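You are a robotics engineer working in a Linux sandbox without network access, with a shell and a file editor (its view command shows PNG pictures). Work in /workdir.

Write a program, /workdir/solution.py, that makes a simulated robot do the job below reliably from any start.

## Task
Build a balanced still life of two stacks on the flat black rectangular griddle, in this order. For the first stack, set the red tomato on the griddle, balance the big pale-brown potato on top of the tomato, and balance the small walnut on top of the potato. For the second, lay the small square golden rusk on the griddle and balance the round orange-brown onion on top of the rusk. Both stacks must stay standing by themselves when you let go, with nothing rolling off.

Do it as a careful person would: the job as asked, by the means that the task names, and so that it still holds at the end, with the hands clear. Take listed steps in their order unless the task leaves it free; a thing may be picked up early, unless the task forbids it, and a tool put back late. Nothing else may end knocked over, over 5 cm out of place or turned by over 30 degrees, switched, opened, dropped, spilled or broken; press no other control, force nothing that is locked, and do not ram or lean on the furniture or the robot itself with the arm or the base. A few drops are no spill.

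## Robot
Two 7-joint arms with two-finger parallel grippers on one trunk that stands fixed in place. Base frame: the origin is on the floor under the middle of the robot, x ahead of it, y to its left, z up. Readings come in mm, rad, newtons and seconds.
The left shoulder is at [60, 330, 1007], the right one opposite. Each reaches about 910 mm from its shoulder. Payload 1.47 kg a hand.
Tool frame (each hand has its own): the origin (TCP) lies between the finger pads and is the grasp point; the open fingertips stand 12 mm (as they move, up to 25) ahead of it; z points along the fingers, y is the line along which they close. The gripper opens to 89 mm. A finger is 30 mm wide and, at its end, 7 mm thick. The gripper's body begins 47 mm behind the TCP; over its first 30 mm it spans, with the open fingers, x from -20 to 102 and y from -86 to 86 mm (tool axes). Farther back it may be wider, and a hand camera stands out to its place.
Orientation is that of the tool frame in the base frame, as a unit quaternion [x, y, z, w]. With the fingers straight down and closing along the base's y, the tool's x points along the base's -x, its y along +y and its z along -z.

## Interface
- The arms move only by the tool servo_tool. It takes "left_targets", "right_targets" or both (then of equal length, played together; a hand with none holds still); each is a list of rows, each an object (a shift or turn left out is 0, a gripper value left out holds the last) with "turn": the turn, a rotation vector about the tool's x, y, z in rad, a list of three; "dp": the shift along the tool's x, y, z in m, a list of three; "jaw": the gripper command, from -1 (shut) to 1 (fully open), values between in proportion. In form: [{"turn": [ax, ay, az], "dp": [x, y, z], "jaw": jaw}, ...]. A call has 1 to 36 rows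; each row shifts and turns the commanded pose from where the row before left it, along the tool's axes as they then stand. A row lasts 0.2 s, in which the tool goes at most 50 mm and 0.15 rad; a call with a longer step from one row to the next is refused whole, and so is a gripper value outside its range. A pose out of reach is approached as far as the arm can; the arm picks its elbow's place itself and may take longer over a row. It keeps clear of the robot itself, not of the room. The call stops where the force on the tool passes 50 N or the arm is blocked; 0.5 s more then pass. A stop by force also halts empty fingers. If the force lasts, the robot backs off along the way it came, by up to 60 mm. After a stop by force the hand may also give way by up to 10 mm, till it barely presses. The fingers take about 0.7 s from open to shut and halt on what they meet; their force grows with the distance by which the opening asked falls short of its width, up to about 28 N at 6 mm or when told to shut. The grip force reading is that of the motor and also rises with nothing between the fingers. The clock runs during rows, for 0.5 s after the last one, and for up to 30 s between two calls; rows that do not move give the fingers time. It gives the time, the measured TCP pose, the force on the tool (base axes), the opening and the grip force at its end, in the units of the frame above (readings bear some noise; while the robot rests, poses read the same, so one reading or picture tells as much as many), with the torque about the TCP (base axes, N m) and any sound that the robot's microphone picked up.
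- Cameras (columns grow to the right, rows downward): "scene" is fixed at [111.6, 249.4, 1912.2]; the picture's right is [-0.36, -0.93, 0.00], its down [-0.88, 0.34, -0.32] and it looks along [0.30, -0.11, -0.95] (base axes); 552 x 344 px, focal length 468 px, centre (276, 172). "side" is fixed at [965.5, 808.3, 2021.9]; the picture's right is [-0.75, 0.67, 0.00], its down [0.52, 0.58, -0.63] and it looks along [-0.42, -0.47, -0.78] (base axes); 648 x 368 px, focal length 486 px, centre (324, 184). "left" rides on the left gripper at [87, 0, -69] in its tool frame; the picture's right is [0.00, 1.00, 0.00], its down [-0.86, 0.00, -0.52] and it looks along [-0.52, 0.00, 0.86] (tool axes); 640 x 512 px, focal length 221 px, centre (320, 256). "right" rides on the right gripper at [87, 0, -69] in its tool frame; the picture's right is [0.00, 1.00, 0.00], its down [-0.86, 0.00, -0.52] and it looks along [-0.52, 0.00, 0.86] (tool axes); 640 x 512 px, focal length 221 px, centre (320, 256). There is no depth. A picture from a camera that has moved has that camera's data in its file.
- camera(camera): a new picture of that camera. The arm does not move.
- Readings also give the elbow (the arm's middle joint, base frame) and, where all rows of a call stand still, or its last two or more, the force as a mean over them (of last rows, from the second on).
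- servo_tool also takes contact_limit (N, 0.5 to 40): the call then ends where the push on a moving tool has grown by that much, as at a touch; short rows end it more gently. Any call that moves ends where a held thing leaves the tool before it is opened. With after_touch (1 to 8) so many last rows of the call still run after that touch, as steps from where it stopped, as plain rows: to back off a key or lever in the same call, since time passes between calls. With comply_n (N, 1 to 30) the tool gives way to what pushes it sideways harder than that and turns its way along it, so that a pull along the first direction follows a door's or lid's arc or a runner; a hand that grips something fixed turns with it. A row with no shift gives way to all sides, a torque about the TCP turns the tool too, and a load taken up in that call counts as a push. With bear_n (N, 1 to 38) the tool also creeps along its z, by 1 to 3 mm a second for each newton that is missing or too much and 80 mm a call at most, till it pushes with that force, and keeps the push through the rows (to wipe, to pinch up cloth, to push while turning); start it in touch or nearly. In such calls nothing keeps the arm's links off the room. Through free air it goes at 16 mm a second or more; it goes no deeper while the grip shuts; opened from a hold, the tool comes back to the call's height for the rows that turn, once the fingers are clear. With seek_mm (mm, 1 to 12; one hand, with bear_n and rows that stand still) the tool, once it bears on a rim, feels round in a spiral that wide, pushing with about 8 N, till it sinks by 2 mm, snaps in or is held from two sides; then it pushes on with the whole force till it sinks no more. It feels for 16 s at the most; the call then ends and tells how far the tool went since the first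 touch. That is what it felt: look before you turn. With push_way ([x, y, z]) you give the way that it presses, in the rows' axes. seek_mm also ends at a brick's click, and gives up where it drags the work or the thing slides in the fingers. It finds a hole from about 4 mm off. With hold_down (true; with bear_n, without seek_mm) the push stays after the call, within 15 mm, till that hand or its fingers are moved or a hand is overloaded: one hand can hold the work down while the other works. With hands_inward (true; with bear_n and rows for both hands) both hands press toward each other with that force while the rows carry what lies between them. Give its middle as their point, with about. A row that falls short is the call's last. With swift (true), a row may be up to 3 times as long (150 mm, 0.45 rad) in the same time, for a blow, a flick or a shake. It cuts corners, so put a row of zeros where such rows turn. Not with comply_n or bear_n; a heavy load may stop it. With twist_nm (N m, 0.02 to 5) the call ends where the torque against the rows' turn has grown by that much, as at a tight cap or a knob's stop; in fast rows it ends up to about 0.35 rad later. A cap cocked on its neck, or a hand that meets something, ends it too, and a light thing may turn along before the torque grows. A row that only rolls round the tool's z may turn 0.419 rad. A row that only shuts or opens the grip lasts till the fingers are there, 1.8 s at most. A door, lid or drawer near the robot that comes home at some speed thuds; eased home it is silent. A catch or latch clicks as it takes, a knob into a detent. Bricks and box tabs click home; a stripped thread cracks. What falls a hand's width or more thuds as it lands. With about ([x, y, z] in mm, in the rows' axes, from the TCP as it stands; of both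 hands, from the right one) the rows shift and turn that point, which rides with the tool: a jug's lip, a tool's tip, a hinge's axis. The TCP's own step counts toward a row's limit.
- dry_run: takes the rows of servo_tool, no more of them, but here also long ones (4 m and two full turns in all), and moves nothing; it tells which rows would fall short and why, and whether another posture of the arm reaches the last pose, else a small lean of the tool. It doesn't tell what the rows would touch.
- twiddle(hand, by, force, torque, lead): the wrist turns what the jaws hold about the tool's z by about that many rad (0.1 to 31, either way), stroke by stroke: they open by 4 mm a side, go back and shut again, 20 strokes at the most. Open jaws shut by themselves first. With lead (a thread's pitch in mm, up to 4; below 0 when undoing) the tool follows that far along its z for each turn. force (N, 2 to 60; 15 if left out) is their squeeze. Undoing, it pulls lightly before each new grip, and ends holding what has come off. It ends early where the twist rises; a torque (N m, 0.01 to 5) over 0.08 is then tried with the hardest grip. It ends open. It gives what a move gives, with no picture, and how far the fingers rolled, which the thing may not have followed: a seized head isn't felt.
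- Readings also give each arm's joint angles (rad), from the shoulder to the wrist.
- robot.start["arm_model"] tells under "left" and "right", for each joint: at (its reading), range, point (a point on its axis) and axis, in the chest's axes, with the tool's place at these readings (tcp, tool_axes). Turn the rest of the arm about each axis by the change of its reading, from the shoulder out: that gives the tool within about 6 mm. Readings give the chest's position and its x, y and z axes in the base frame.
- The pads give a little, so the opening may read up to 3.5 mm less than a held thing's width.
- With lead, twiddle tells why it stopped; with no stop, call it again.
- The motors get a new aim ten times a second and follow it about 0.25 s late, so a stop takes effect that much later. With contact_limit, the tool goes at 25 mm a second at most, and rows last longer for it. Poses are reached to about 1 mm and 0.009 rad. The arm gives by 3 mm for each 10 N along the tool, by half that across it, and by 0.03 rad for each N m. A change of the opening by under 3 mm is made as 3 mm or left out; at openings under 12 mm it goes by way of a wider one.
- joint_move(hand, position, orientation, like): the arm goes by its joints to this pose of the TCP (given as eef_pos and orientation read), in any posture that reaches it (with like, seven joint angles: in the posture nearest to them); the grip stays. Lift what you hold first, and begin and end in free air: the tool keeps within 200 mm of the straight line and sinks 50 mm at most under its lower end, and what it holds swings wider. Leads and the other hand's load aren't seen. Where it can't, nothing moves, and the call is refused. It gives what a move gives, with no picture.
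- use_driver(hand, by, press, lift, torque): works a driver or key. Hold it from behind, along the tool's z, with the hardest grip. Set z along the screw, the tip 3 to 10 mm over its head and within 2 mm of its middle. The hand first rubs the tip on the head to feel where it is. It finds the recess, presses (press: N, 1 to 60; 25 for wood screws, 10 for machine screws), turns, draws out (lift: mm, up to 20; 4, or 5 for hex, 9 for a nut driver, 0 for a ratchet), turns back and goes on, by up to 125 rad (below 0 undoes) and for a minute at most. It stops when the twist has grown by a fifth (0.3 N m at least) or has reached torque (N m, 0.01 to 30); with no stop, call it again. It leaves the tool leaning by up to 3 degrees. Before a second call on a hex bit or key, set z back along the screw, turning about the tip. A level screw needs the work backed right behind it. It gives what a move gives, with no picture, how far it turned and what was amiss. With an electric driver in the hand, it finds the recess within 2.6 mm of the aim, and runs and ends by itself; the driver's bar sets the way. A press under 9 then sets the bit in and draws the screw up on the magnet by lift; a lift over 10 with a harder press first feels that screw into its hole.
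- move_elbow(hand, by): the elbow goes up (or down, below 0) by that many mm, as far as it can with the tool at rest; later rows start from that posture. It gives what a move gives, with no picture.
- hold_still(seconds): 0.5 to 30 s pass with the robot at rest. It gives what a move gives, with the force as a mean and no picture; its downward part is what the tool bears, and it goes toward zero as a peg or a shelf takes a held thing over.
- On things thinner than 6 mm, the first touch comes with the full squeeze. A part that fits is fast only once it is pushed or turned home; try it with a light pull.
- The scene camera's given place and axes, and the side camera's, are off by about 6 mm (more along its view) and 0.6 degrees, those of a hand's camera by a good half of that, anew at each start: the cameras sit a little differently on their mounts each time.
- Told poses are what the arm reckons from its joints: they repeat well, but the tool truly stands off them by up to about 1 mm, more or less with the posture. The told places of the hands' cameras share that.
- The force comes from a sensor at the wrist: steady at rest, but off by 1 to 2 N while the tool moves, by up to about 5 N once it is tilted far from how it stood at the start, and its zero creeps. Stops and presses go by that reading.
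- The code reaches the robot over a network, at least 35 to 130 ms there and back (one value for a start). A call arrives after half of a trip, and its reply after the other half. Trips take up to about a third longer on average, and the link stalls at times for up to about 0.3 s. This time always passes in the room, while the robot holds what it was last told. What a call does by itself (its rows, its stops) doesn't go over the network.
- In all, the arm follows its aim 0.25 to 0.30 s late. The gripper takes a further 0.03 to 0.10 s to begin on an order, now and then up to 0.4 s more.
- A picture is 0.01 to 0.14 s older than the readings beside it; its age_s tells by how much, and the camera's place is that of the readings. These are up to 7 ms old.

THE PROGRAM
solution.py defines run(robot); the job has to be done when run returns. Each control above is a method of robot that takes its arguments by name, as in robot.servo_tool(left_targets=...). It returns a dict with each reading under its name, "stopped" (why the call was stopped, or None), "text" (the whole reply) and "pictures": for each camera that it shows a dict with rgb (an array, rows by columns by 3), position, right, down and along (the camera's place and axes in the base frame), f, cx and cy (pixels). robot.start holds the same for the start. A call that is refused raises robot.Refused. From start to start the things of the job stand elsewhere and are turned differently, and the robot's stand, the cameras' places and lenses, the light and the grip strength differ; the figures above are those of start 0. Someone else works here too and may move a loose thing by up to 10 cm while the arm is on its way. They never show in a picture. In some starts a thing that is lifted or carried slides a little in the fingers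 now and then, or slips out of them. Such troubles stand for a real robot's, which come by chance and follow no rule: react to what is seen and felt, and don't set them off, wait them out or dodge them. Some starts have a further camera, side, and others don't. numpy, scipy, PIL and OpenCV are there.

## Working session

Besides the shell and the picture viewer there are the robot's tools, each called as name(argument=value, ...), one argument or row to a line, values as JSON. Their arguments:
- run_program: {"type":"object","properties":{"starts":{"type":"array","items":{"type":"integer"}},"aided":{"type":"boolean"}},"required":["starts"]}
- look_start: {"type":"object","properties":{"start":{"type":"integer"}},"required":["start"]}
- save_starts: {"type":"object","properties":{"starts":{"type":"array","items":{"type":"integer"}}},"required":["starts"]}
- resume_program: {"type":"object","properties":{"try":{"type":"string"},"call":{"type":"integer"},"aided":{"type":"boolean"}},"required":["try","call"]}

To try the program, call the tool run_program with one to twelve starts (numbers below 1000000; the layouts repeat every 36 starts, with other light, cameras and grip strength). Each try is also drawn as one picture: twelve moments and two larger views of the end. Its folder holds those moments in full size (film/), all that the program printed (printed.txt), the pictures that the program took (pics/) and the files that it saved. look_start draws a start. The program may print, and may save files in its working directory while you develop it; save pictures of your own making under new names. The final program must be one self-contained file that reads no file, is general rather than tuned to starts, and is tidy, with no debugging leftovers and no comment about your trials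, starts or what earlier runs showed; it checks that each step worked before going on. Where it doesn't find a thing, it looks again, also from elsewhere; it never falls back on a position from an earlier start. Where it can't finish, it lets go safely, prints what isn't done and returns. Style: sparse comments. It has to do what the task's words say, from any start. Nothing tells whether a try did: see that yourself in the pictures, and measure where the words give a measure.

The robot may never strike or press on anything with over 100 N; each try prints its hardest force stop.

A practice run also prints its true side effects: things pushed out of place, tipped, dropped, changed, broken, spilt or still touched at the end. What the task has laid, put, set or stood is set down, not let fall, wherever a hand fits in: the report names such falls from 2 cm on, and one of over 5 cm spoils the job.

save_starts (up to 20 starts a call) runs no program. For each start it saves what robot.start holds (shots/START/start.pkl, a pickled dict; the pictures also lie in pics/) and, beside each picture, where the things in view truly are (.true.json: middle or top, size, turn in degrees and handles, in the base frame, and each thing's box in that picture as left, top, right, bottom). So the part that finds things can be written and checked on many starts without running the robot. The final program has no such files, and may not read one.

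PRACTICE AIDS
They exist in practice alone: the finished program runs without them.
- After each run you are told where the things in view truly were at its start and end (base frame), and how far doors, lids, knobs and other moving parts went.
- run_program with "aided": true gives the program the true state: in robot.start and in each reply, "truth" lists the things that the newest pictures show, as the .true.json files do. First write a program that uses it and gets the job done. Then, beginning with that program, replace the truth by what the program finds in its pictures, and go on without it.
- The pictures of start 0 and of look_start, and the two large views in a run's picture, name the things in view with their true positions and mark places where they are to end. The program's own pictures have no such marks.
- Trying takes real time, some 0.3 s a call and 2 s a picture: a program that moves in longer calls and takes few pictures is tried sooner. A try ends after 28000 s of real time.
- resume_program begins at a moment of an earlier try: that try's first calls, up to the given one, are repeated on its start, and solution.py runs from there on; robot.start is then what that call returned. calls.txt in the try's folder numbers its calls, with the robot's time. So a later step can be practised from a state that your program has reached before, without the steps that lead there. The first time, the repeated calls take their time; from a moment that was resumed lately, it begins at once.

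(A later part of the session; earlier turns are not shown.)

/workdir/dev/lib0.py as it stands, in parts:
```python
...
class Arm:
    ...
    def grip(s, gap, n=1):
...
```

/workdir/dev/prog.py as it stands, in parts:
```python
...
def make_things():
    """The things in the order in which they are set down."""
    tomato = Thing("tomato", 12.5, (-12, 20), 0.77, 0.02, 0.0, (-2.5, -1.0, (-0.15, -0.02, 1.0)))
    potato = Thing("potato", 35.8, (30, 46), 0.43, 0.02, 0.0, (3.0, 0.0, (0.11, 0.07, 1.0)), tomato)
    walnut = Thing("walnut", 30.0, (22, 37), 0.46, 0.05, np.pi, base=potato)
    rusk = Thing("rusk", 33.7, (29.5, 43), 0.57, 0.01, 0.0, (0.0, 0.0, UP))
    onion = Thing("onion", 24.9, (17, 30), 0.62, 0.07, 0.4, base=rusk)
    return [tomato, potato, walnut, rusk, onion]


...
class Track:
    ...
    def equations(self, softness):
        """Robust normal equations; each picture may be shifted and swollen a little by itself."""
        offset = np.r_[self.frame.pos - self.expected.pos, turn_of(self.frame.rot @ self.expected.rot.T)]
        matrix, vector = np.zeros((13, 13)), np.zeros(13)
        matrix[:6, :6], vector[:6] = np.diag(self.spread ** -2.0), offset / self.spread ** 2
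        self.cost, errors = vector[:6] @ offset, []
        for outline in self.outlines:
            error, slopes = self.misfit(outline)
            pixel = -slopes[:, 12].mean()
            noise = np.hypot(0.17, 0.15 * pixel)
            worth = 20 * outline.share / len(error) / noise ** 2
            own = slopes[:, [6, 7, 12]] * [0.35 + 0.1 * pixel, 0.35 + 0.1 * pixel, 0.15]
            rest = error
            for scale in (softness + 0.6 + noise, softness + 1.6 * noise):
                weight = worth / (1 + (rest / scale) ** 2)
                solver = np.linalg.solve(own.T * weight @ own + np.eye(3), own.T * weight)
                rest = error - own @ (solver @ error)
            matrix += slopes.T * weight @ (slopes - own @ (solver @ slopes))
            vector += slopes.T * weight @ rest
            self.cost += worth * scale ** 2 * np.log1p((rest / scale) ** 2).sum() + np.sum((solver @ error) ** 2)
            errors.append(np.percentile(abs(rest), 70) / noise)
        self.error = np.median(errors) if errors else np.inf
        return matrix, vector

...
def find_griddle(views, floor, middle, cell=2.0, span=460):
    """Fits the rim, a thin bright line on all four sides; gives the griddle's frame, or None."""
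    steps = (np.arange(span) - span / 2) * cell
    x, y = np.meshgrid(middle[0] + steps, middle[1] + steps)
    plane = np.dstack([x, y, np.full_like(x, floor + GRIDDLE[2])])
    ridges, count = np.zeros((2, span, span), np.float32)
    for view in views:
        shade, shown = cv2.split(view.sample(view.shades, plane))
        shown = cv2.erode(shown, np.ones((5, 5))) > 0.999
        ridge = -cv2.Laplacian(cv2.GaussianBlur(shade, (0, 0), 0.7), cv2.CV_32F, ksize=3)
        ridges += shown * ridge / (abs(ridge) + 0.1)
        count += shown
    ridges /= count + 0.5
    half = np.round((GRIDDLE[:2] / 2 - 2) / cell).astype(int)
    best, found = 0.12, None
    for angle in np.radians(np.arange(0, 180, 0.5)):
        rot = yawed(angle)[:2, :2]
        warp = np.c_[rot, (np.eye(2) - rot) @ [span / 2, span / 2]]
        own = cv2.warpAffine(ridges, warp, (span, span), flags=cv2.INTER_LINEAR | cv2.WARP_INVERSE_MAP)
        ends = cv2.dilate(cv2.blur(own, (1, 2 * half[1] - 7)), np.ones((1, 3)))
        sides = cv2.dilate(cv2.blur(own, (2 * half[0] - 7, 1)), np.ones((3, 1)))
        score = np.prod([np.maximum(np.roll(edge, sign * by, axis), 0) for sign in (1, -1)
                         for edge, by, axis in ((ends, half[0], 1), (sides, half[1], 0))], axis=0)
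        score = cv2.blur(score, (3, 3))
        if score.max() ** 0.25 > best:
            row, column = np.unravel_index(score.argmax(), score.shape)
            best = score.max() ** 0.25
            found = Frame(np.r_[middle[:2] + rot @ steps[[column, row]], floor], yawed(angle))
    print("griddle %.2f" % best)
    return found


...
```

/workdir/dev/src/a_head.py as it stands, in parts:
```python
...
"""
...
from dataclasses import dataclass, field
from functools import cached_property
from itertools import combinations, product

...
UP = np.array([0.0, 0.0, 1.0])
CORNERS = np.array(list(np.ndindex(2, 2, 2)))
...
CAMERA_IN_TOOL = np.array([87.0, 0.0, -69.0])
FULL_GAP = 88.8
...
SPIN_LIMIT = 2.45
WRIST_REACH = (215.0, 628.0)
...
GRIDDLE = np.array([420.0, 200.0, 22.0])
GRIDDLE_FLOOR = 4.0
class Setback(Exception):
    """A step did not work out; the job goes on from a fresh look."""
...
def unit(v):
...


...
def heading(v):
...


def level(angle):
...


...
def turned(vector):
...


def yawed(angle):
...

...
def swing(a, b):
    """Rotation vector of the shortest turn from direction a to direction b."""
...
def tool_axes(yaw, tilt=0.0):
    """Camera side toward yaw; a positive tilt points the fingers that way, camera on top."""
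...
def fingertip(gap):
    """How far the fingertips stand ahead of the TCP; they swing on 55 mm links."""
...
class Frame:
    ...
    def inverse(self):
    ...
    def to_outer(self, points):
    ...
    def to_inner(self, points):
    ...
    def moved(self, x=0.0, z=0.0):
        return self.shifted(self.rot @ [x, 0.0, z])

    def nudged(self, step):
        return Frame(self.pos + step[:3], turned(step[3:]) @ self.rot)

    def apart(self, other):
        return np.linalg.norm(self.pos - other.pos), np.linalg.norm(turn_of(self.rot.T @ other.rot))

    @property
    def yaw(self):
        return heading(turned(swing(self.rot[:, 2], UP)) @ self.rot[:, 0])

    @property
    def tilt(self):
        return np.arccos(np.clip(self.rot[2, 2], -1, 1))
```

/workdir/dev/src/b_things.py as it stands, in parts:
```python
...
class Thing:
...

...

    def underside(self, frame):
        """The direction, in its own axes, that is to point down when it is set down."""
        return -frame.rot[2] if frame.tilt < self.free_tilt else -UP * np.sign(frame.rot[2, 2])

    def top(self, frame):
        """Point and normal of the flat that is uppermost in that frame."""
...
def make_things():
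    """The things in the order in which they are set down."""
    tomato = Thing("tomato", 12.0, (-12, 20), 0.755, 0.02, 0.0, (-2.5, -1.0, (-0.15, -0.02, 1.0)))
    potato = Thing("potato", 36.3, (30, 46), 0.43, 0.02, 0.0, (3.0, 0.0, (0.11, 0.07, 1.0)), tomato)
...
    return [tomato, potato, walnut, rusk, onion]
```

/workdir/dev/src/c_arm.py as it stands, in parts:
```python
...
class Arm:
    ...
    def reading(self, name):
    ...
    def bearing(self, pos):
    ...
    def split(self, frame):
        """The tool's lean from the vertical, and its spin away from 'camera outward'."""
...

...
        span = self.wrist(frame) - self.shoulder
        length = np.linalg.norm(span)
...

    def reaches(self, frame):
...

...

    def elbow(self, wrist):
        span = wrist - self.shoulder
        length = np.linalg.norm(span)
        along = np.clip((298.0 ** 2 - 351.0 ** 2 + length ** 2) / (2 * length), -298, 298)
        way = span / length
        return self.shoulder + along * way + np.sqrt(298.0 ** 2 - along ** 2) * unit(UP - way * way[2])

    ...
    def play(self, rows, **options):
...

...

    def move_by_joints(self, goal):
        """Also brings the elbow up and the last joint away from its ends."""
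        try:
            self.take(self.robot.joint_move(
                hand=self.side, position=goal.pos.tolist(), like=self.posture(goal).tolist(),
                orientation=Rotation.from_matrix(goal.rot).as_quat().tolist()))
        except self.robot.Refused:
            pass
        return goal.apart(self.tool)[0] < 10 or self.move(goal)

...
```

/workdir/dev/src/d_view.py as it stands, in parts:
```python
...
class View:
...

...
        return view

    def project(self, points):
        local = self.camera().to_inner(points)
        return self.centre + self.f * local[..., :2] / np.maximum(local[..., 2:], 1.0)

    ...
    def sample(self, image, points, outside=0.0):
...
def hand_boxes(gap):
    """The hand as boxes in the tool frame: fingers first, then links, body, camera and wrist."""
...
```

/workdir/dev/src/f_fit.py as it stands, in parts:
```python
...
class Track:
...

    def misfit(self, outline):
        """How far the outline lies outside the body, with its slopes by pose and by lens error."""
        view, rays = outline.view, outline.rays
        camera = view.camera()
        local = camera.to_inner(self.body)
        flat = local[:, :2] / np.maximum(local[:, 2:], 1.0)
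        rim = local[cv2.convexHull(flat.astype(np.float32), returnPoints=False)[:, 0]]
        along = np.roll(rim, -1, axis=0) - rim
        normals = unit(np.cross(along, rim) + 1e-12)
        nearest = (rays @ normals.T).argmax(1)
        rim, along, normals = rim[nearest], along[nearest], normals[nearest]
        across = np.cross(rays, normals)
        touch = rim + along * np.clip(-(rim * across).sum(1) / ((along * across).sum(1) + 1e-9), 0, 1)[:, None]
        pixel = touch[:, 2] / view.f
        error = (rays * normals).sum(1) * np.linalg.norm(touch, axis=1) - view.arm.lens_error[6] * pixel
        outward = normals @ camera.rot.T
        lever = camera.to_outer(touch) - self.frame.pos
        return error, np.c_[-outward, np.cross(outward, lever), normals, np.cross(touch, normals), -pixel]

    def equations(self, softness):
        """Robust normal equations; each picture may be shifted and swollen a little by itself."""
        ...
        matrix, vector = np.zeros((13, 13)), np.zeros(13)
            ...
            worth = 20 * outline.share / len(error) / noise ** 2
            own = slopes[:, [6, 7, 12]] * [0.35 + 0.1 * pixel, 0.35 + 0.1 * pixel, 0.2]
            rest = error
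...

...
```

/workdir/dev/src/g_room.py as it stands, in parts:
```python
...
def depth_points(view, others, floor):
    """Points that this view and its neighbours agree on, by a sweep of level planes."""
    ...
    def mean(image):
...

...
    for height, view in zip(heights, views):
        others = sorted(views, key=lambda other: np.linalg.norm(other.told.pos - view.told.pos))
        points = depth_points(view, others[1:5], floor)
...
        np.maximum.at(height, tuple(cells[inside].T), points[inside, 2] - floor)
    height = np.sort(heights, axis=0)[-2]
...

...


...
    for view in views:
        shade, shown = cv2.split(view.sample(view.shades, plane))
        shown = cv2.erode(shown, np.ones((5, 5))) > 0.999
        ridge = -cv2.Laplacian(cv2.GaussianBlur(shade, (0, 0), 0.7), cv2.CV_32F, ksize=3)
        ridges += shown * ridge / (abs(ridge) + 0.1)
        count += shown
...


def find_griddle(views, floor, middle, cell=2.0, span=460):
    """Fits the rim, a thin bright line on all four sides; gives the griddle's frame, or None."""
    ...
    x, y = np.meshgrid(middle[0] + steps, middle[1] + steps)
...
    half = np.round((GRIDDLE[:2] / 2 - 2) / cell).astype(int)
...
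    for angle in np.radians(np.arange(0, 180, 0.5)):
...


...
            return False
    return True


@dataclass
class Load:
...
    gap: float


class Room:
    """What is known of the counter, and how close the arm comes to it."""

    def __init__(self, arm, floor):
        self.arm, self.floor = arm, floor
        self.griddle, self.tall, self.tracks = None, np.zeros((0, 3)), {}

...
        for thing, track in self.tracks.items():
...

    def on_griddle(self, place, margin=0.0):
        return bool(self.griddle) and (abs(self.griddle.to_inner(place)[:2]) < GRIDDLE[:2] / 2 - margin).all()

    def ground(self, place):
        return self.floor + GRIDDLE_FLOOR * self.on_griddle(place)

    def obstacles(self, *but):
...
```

View /workdir/dev/v.png

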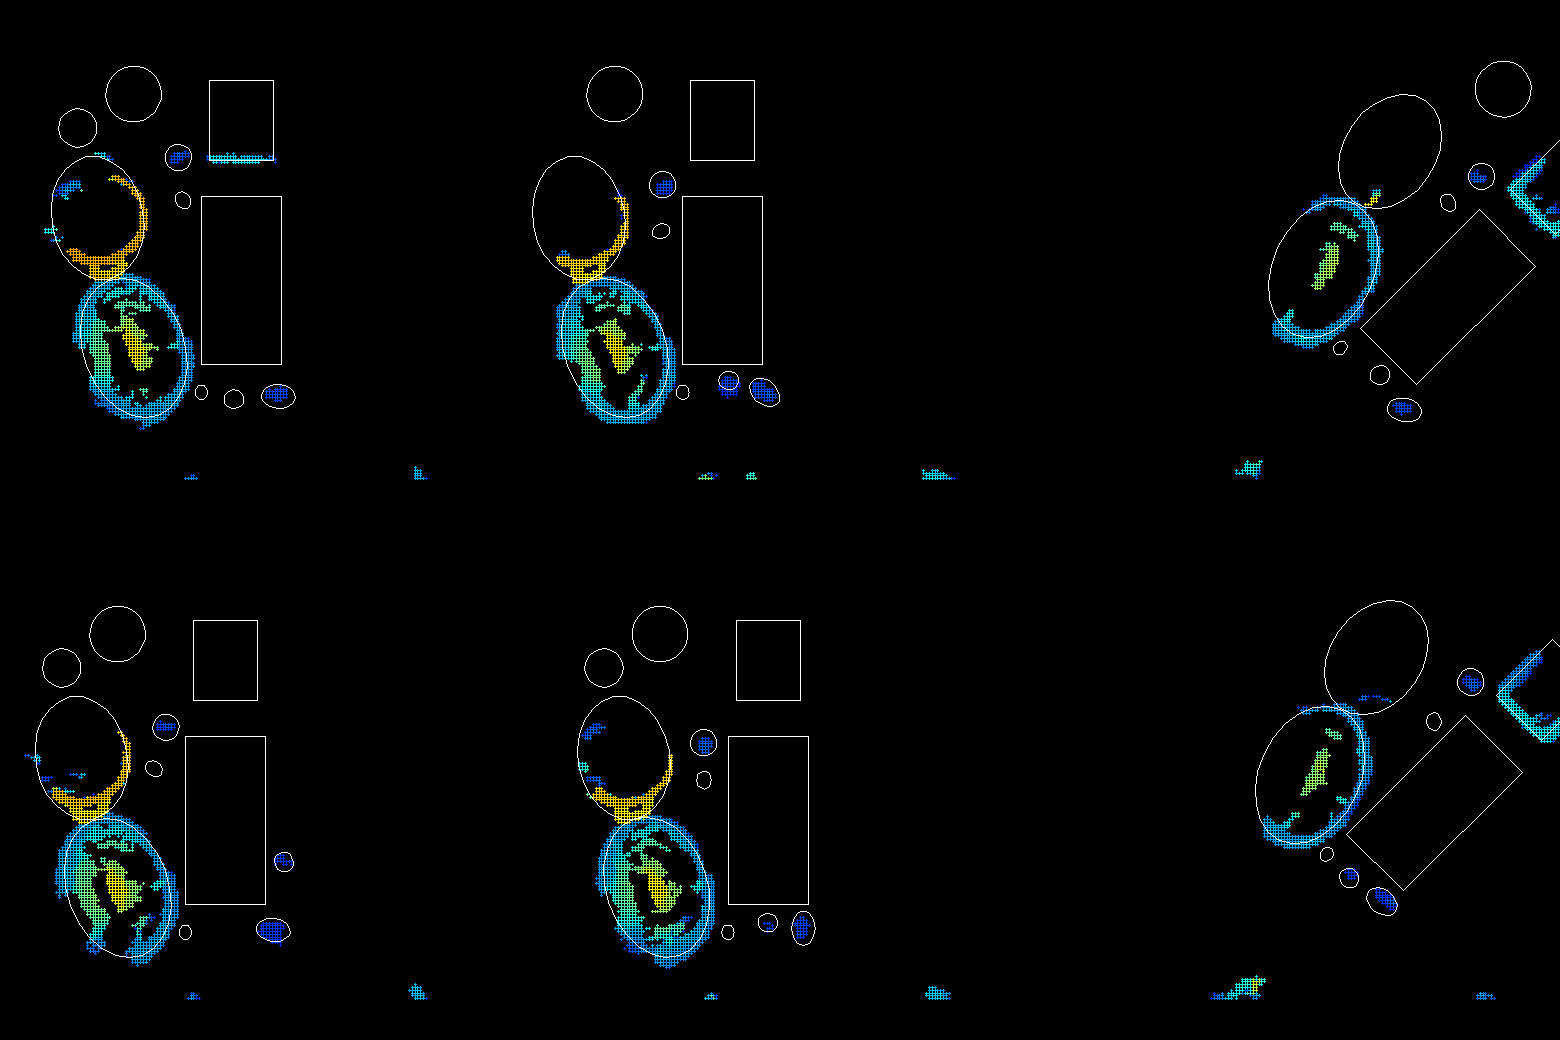

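```bash
cd /workdir/dev; python - <<'E'
p='src/g_room.py'; s=open(p).read()
a=s.index('def tall_points'); b=s.index('def find_griddle')
s=s[:a]+'''def tall_points(views, floor, ignored, cell=7.0):
    """Columns for everything that stands higher than the griddle, where two views bear it out."""
    corner, count = np.mean([view.told.pos[:2] for view in views], axis=0) - 100 * cell, 200
    heights = np.zeros((len(views), count, count))
    for height, view in zip(heights, views):
        others = sorted(views, key=lambda other: np.linalg.norm(other.told.pos - view.told.pos))
        points = depth_points(view, others[1:5], floor)
        cells = ((points[:, :2] - corner) // cell).astype(int)
        inside = ((cells >= 0) & (cells < count)).all(1)
        np.maximum.at(height, tuple(cells[inside].T), points[inside, 2] - floor)
    height = np.sort(heights, axis=0)[-2]
    tops = np.dstack([corner + (np.indices(height.shape).transpose(1, 2, 0) + 0.5) * cell, floor + height])
    tall = height > 42
    tall[tall] = ~ignored(tops[tall])
    labels, _ = ndimage.label(tall, np.ones((3, 3)))
    tall &= np.bincount(labels.ravel())[labels] > 5

    # Plain surfaces give no depth, so gaps between tall points count as nearly as tall.
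    radius = np.hypot(*np.mgrid[-18:19, -18:19]) * cell
    gaps = ndimage.binary_closing(tall, radius[10:-10, 10:-10] < 58) & ~tall
    tops[gaps, 2] = floor + ndimage.grey_dilation(height * tall, structure=-0.45 * radius)[gaps]
    solid = tall | gaps
    walls = solid & ~ndimage.binary_erosion(solid, iterations=4)
    columns = (tops[walls][::2, None] - np.arange(18, 240, 18)[:, None] * UP).reshape(-1, 3)
    return np.vstack([tops[solid], columns[columns[:, 2] > floor + 10]])


def ridge_map(views, plane):
    """Per point of a level grid, how much brighter it is than its neighbours, and how many views show it."""
    ridges, count = np.zeros((2, *plane.shape[:2]), np.float32)
    for view in views:
        shade, shown = cv2.split(view.sample(view.shades, plane))
        shown = cv2.erode(shown, np.ones((5, 5))) > 0.999
        ridge = -cv2.Laplacian(cv2.GaussianBlur(shade, (0, 0), 0.7), cv2.CV_32F, ksize=3)
        ridges += shown * ridge / (abs(ridge) + 0.1)
        count += shown
    return ridges / (count + 0.5), count


'''+s[b:]
a=s.index('    plane = np.dstack([x, y, np.full_like(x, floor + GRIDDLE[2])])'); b=s.index('    half = np.round((GRIDDLE')
s=s[:a]+'    ridges, _ = ridge_map(views, np.dstack([x, y, np.full_like(x, floor + GRIDDLE[2])]))\n'+s[b:]
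s=s.replace('best, found = 0.12, None','best, found = 0.3, None').replace('''    print("griddle %.2f" % best)\n''','')
a=s.index('class Room')
s=s[:a]+'''def rim_shows(view, griddle):
    """Whether the rim lies where it is expected, as far as this view shows it."""
    x, y = np.meshgrid(np.arange(-220.0, 221, 2), np.arange(-110.0, 111, 2))
    ridges, count = ridge_map([view], griddle.to_outer(np.dstack([x, y, np.full_like(x, GRIDDLE[2])])))
    for quarter in range(4):
        strip, shown = (np.rot90(image, quarter)[4:9, 10:-10] for image in (ridges, count))
        shown = shown.all(0)
        if shown.sum() > 45 and strip[:, shown].mean(1).max() < 0.1:
            return False
    return True


@dataclass
class Load:
    thing: Thing
    grip: Frame            # the thing's frame in the tool's
    underside: np.ndarray
    gap: float


class Room:
    """What is known of the counter, and how close the arm comes to it."""

    def __init__(self, arm, floor):
        self.arm, self.floor = arm, floor
        self.griddle, self.tall, self.tracks = None, np.zeros((0, 3)), {}

    def food_or_robot(self, points):
        shoulder = self.arm.shoulder
        known = np.hypot(points[:, 0] - shoulder[0], abs(points[:, 1]) - abs(shoulder[1])) < 130
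        for thing, track in self.tracks.items():
            known |= thing.distance(track.frame.to_inner(points)) < 24
        return known

    def on_griddle(self, place, margin=0.0):
        return bool(self.griddle) and (abs(self.griddle.to_inner(place)[:2]) < GRIDDLE[:2] / 2 - margin).all()

    def ground(self, place):
        return self.floor + GRIDDLE_FLOOR * self.on_griddle(place)

    def obstacles(self, *but):
        points = [self.tall] + [track.skin for thing, track in self.tracks.items() if thing not in but]
        if self.griddle:
            corners = np.array([[1, 1, 2], [-1, 1, 2], [-1, -1, 2], [1, -1, 2]]) * GRIDDLE / 2
            rim = np.vstack([np.linspace(a, b, 70) for a, b in zip(corners, np.roll(corners, 1, axis=0))])
            points += [self.griddle.to_outer(rim * [1, 1, share]) for share in (1.0, 0.5)]
        return np.vstack(points)

    def clearance(self, tool, gap, points, load=None):
        """Least distance from the hand and the arm to the points; a load's counts double."""
        boxes = hand_boxes(gap)
        local = tool.to_inner(points)
        local = local[(abs(local - [30, 0, -115]) < [120, 130, 215]).all(1)]
        outside = np.maximum(boxes[:, 0] - local[:, None], local[:, None] - boxes[:, 1])
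        distances = [np.linalg.norm(np.maximum(outside, 0), axis=2) + np.minimum(outside.max(2), 0)]
        bulk = boxes[6:, :1] + CORNERS * (boxes[6:, 1:] - boxes[6:, :1])
        distances.append(tool.to_outer(bulk)[..., 2] - self.floor - GRIDDLE_FLOOR)
        if load:
            near = local[np.linalg.norm(local - load.grip.pos, axis=1) < 70]
            distances.append(2 * load.thing.distance(load.grip.to_inner(near)))
        wrist = self.arm.wrist(tool)
        joints = [self.arm.shoulder, self.arm.elbow(wrist), wrist, tool.moved(z=-247).pos]
        high = points[points[:, 2] > self.floor + 90]
        for a, b in zip(joints, joints[1:]):
            share = np.clip((high - a) @ (b - a) / ((b - a) @ (b - a)), 0, 1)
            distances.append(np.linalg.norm(high - a - share[:, None] * (b - a), axis=1) - 65)
        return min(d.min(initial=40.0) for d in distances)


'''
open(p,'w').write(s)

p='mkthings.py'; s=open(p).read()
s=s.replace('''    def underside(self, frame):''','''    def distance(self, points):
        return (points @ self.faces[:, :3].T + self.faces[:, 3]).max(1)

    def underside(self, frame):''')
s=s.replace('"tomato", 12.5, (-12, 20), 0.77','"tomato", 12.0, (-12, 20), 0.755').replace('"potato", 35.8','"potato", 36.3').replace('"walnut", 30.0, (22, 37), 0.46','"walnut", 30.3, (22, 37), 0.47').replace('"rusk", 33.7, (29.5, 43), 0.57','"rusk", 34.4, (29.5, 43), 0.56').replace('"onion", 24.9, (17, 30), 0.62','"onion", 24.5, (17, 30), 0.6')
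open(p,'w').write(s)

p='src/f_fit.py'; s=open(p).read()
s=s.replace('''    def misfit(self, outline):''','''    @property
    def skin(self):
        return self.frame.to_outer(self.thing.skin)

    def misfit(self, outline):''').replace('0.35 + 0.1 * pixel, 0.15]','0.35 + 0.1 * pixel, 0.2]')
open(p,'w').write(s)

p='src/c_arm.py'; s=open(p).read()
a=s.index('    def reaches(self'); b=s.index('    def elbow')
s=s[:a]+'''    def strain(self, frame):
        """How awkward that tool frame is for the arm; infinite where it is out of reach."""
        span = self.wrist(frame) - self.shoulder
        length = np.linalg.norm(span)
        lean, spin = self.split(frame)
        if not WRIST_REACH[0] < length < WRIST_REACH[1] or np.linalg.norm(span[:2]) < 90 or abs(spin) > SPIN_LIMIT:
            return np.inf
        margin = min(length - WRIST_REACH[0], WRIST_REACH[1] - length)
        return 0.2 * spin ** 2 + 1.5 * np.linalg.norm(lean) + max(0.0, 1 - margin / 30)

    def reaches(self, frame):
        return self.strain(frame) < np.inf

    def within_reach(self, frame):
        """The frame, drawn in or pushed out on its level till the arm can take it."""
        out = level(self.bearing(frame.pos))
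        shifted = (frame.shifted(out * by) for by in sorted(range(-300, 200, 10), key=abs))
        return next(filter(self.reaches, shifted), frame)

'''+s[b:]
s=s.replace('''    def move_by_joints(self''','''    def sink(self, by):
        """A short step straight down; gives the mean upward force after it."""
        self.aim = self.aim.shifted(-UP * by)
        self.play([{"dp": (-self.aim.rot[2] * by / 1000).tolist()}] + [{}] * 4)
        return self.reply.get(f"{self.side}_mean force", self.reading("contact_force"))[2]

    def move_by_joints(self''')
open(p,'w').write(s)

p='src/d_view.py'; s=open(p).read()
s=s.replace('''    def project(self, points):''','''    def in_tool(self):
        view = copy(self)
        view.told, view.tool = self.tool.inverse() @ self.told, Frame()
        return view

    def project(self, points):''')
open(p,'w').write(s)
p='src/a_head.py'; s=open(p).read()
s=s.replace('from dataclasses','from copy import copy\nfrom dataclasses').replace('import combinations','import combinations, product')
open(p,'w').write(s)
E
python mkthings.py; tail -c 300 src/b_things.py; tail -5 mkthings.py
cat > src/h_plan.py <<'E'
# ---------------------------------------------------------------- planning

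def grasp_at(thing, frame, rot, ground):
    """The tool frame that takes the thing round its middle with these axes, and the width there."""
    centre = frame.to_outer(thing.mass_centre)
    room_below = (centre[2] - ground - 5.0 - 15.5 * abs(rot[2, 0])) / -rot[2, 2]
    past = min(room_below, max(9.0, 0.2 * thing.width))
    local = (frame.to_outer(np.vstack([thing.shape, thing.skin])) - centre) @ rot
    between = local[(abs(local[:, 0]) < 15) & (local[:, 2] < past), 1]
    width = np.ptp(between)
    return Frame(centre + rot @ [0, between.min() + width / 2, past - fingertip(width)], rot), width


def resting_frame(load, point, normal, yaw):
    """The load's frame when it rests on that flat with its centre of mass right above the point."""
    thing = load.thing
    rot = turned(swing(UP, normal)) @ yawed(yaw) @ turned(swing(load.underside, -UP))
    height = -((thing.shape - thing.mass_centre) @ rot.T @ normal).min() / normal[2]
    return Frame(point + UP * height - rot @ thing.mass_centre, rot)


def staging(tool):
    """Beside and above the tool frame, so that the camera sees past the load."""
    return tool.shifted(35.0 * UP - 55.0 * level(heading(tool.rot[:, 0])))


def cheapest(options, extra_cost, limit=np.inf):
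    """The best of (cost, option) pairs; the slow extra cost is worked out only where it can matter."""
    best = None
    for cost, option in sorted(options, key=lambda pair: pair[0]):
        if cost >= limit:
            break
        cost += extra_cost(option, limit - cost)
        if cost < limit:
            limit, best = cost, option
    return (np.inf if best is None else limit), best


class Planner:
    """Chooses grips, places, ways and points of view."""

    def __init__(self, room):
        self.room, self.arm, self.failed = room, room.arm, []

    def strain(self, tool):
        tried = sum(distance < 40 and angle < 0.3 for distance, angle in map(tool.apart, self.failed))
        return self.arm.strain(tool) + 4.0 * tried

    def crowding(self, tools, gap, points):
        least = min(self.room.clearance(tool, gap, points) for tool in tools)
        return (max(0.0, 24 - least) / 8) ** 2 if least > 1.5 and all(map(self.arm.reaches, tools)) else np.inf

    def free_spot(self, thing):
        """A place on the griddle that is handy and far from its rim and from everything else."""
        grid = np.array(list(product(range(-150, 151, 10), range(-40, 41, 10), [GRIDDLE_FLOOR])))
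        spots = self.room.griddle.to_outer(grid)
        cost = (np.maximum(abs(grid[:, 0]) - 110, 0) / 20) ** 2 + (grid[:, 1] / 30) ** 2
        cost += ((np.linalg.norm(spots - self.arm.shoulder, axis=1) - 350) / 170) ** 2
        neighbours = [(track.frame.pos[None], 175 if self.room.on_griddle(track.frame.pos) else 130)
                      for other, track in self.room.tracks.items() if other is not thing]
        for points, berth in neighbours + [(self.room.tall, 130)]:
            distance = np.linalg.norm(spots[:, None, :2] - points[:, :2], axis=2).min(1, initial=berth)
            cost += ((berth - distance) / 30) ** 2
        return spots[cost.argmin()]

    def goal_cost(self, thing, goal, on_base):
        """A top on a base should be level; a sloping one below should slope across the arm."""
        if thing.seat is None:
            return 0.0
        slope = thing.top(goal)[1] * [1, 1, 0]
        return (np.linalg.norm(slope) / 0.06) ** 2 if on_base else (slope @ level(self.arm.bearing(goal.pos)) / 0.1) ** 2

    def best_yaw(self, load, flat, base, start, limit=np.inf):
        """The cost and the turn with which to set the load down on that flat."""
        points, options = self.room.obstacles(load.thing, base), []
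        for yaw in np.arange(24) * np.pi / 12:
            goal = resting_frame(load, *flat, yaw)
            tool = goal @ load.grip.inverse()
            cost = self.strain(tool) + self.goal_cost(load.thing, goal, base) + 0.15 * start.apart(tool)[1]
            options.append((cost, (yaw, tool)))

        def extra_cost(option, _):
            tool = option[1]
            if tool.to_outer(hand_boxes(load.gap)[[0, 3]][:, :1] + CORNERS * [31, 7, 52])[..., 2].min() < flat[0][2] - 3:
                return np.inf
            return self.crowding([tool, tool.moved(z=-70), staging(tool)], load.gap + 16, points)

        cost, best = cheapest(options, extra_cost, limit)
        return cost, best and best[0]

    def grasp(self, thing, flat):
        """Tool axes and spare opening for a grip from which the thing can also be set down well."""
        frame, points = self.room.tracks[thing].frame, self.room.obstacles(thing)
        body, ground = frame.to_outer(thing.shape), self.room.ground(frame.pos)
        yaws = np.radians(np.arange(360))
        widths = np.array([np.ptp(body @ level(yaw + np.pi / 2)) for yaw in yaws])
        twisting = (widths - np.minimum(np.roll(widths, 6), np.roll(widths, -6))).clip(0) + (widths - widths.min()) / 8
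        options = []
        for k, tilt, spare in product((widths.argmin() + np.arange(0, 360, 10)) % 360, GRIP_TILTS, (16, 10)):
            tool, width = grasp_at(thing, frame, tool_axes(yaws[k], tilt), ground)
            if width + spare < FULL_GAP:
                options.append((self.strain(tool) + 2 * twisting[k] + (16 - spare) / 4, (tool, width, spare)))

        def extra_cost(option, limit):
            tool, width, spare = option
            cost = self.crowding([tool, tool.moved(z=-35), tool.moved(z=-75), tool.shifted(35 * UP)], width + spare, points)
            if cost >= limit:
                return np.inf
            load = Load(thing, tool.inverse() @ frame, thing.underside(frame), width)
            return cost + self.best_yaw(load, flat, thing.base, tool, limit - cost)[0]

        cost, best = cheapest(options, extra_cost)
        if best is None:
            raise Setback(f"there is no room to take the {thing.name}")
        print(f"grasp cost {cost:.1f}")
        return best[0].rot, best[2]

    def route(self, goal, gap, load):
        """The lowest way to the goal that keeps clear, or at least does not close in on anything."""
        points, start = self.room.obstacles(), self.arm.aim
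        ends = [(end.pos, self.room.clearance(end, gap, points, load) - 1) for end in (start, goal)]
        low, high = sorted([start.pos[2], goal.pos[2]])
        best = (0.0, None)
        for height in [None] + [h for h in np.arange(low + 15, self.room.floor + 400, 25)]:
            raised = [self.arm.within_reach(end.shifted(UP * (height - end.pos[2])))
                      for end in (start, goal) if height and height > end.pos[2]]
            if len(raised) == 1 and start.pos[2] > goal.pos[2] and height < high - 40:
                continue
            way, share = [start, *raised, goal], np.inf
            for a, b in zip(way, way[1:]):
                distance, angle = a.apart(b)
                for tool in self.arm.between(a, b, np.linspace(0, 1, int(distance / 18 + angle / 0.13) + 3)):
                    wanted = min(28, *(least + 0.15 * np.linalg.norm(tool.pos - pos) for pos, least in ends))
                    share = min(share, 1 + (self.room.clearance(tool, gap, points, load) - wanted) / max(wanted, 4))
                    if share <= best[0]:
                        break
            if share >= 1:
                return way[1:]
            best = max(best, (share, way[1:]), key=lambda pair: pair[0])
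        if best[0] < 0.3:
            raise Setback("there is no clear way")
        return best[1]

    def vantage(self, thing, place, slant, earlier, load):
        """A clear tool frame from which the place is seen at about that slant, and unlike before."""
        options, points = [], self.room.obstacles()
        outward = self.arm.bearing(place)
        for spin, tilt, down, right, distance in product(np.arange(-2, 2.1, 0.5), (-0.4, 0, 0.35, 0.65, 0.9),
                                                         (0.0,) if load else (0.0, 0.5), (-0.55, 0, 0.55), (165, 250)):
            rot = tool_axes(outward + spin, tilt)
            sight = rot @ unit(np.array([-down, right, 1.0]))
            tool = Frame(place - distance * sight - rot @ CAMERA_IN_TOOL, rot)
            if tool.pos[2] > self.room.floor + 75 + 20 * bool(load):
                cost = (3 * abs(np.arccos(-sight[2]) - slant) + 0.2 * self.strain(tool) + distance / 120
                        + 0.2 * self.arm.aim.apart(tool)[1] + 0.3 * abs(right))
                for view in earlier:
                    cost += 1.5 * max(0.0, sight @ unit(place - view.told.pos)) ** 4 + np.sum(view.tool.rot * rot) / 6
                options.append((cost, tool))
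        around = self.room.obstacles(thing) - place
        around = around[around[:, 2] > 0]

        def extra_cost(tool, _):
            back = unit(tool.to_outer(CAMERA_IN_TOOL) - place)
            hiding = (np.linalg.norm(np.cross(around, back), axis=1) < thing.width / 2) & (around @ back > 0)
            return np.inf if self.room.clearance(tool, FULL_GAP, points, load) < 28 else 2.0 * hiding.any()

        best = cheapest(options, extra_cost)[1]
        if best is None:
            raise Setback(f"there is no way to look at the {thing.name}")
        return best

    def overhead(self, place, height, least_tilt=0.0):
        """A tool frame high above the counter that has the place in its picture."""
        out = level(self.arm.bearing(place))
        place = place + out * max(0.0, 260 - (place - self.arm.shoulder) @ out)
        for tilt in np.arange(least_tilt, 0.95, 0.05):
            rot = tool_axes(heading(out), tilt)
            sight = rot @ unit(np.array([-0.1, 0, 1]))
            tool = Frame(place + sight * (place[2] - self.room.floor - height) / -sight[2] - rot @ CAMERA_IN_TOOL, rot)
            if self.arm.reaches(tool):
                break
        return self.arm.within_reach(tool)


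E
sed -i 's/^GRIDDLE = /GRIP_TILTS = (-0.6, -0.3, 0.0, 0.25, 0.45, 0.6, 0.75, 0.9)\nGRIDDLE = /' src/a_head.py
```

```text
.11, 0.07, 1.0)), tomato)
    walnut = Thing("walnut", 30.3, (22, 37), 0.47, 0.05, np.pi, base=potato)
    rusk = Thing("rusk", 34.4, (29.5, 43), 0.56, 0.01, 0.0, (0.0, 0.0, UP))
    onion = Thing("onion", 24.5, (17, 30), 0.6, 0.07, 0.4, base=rusk)
    return [tomato, potato, walnut, rusk, onion]


    return [tomato, potato, walnut, rusk, onion]


'''
open('src/b_things.py','w').write(src)
```

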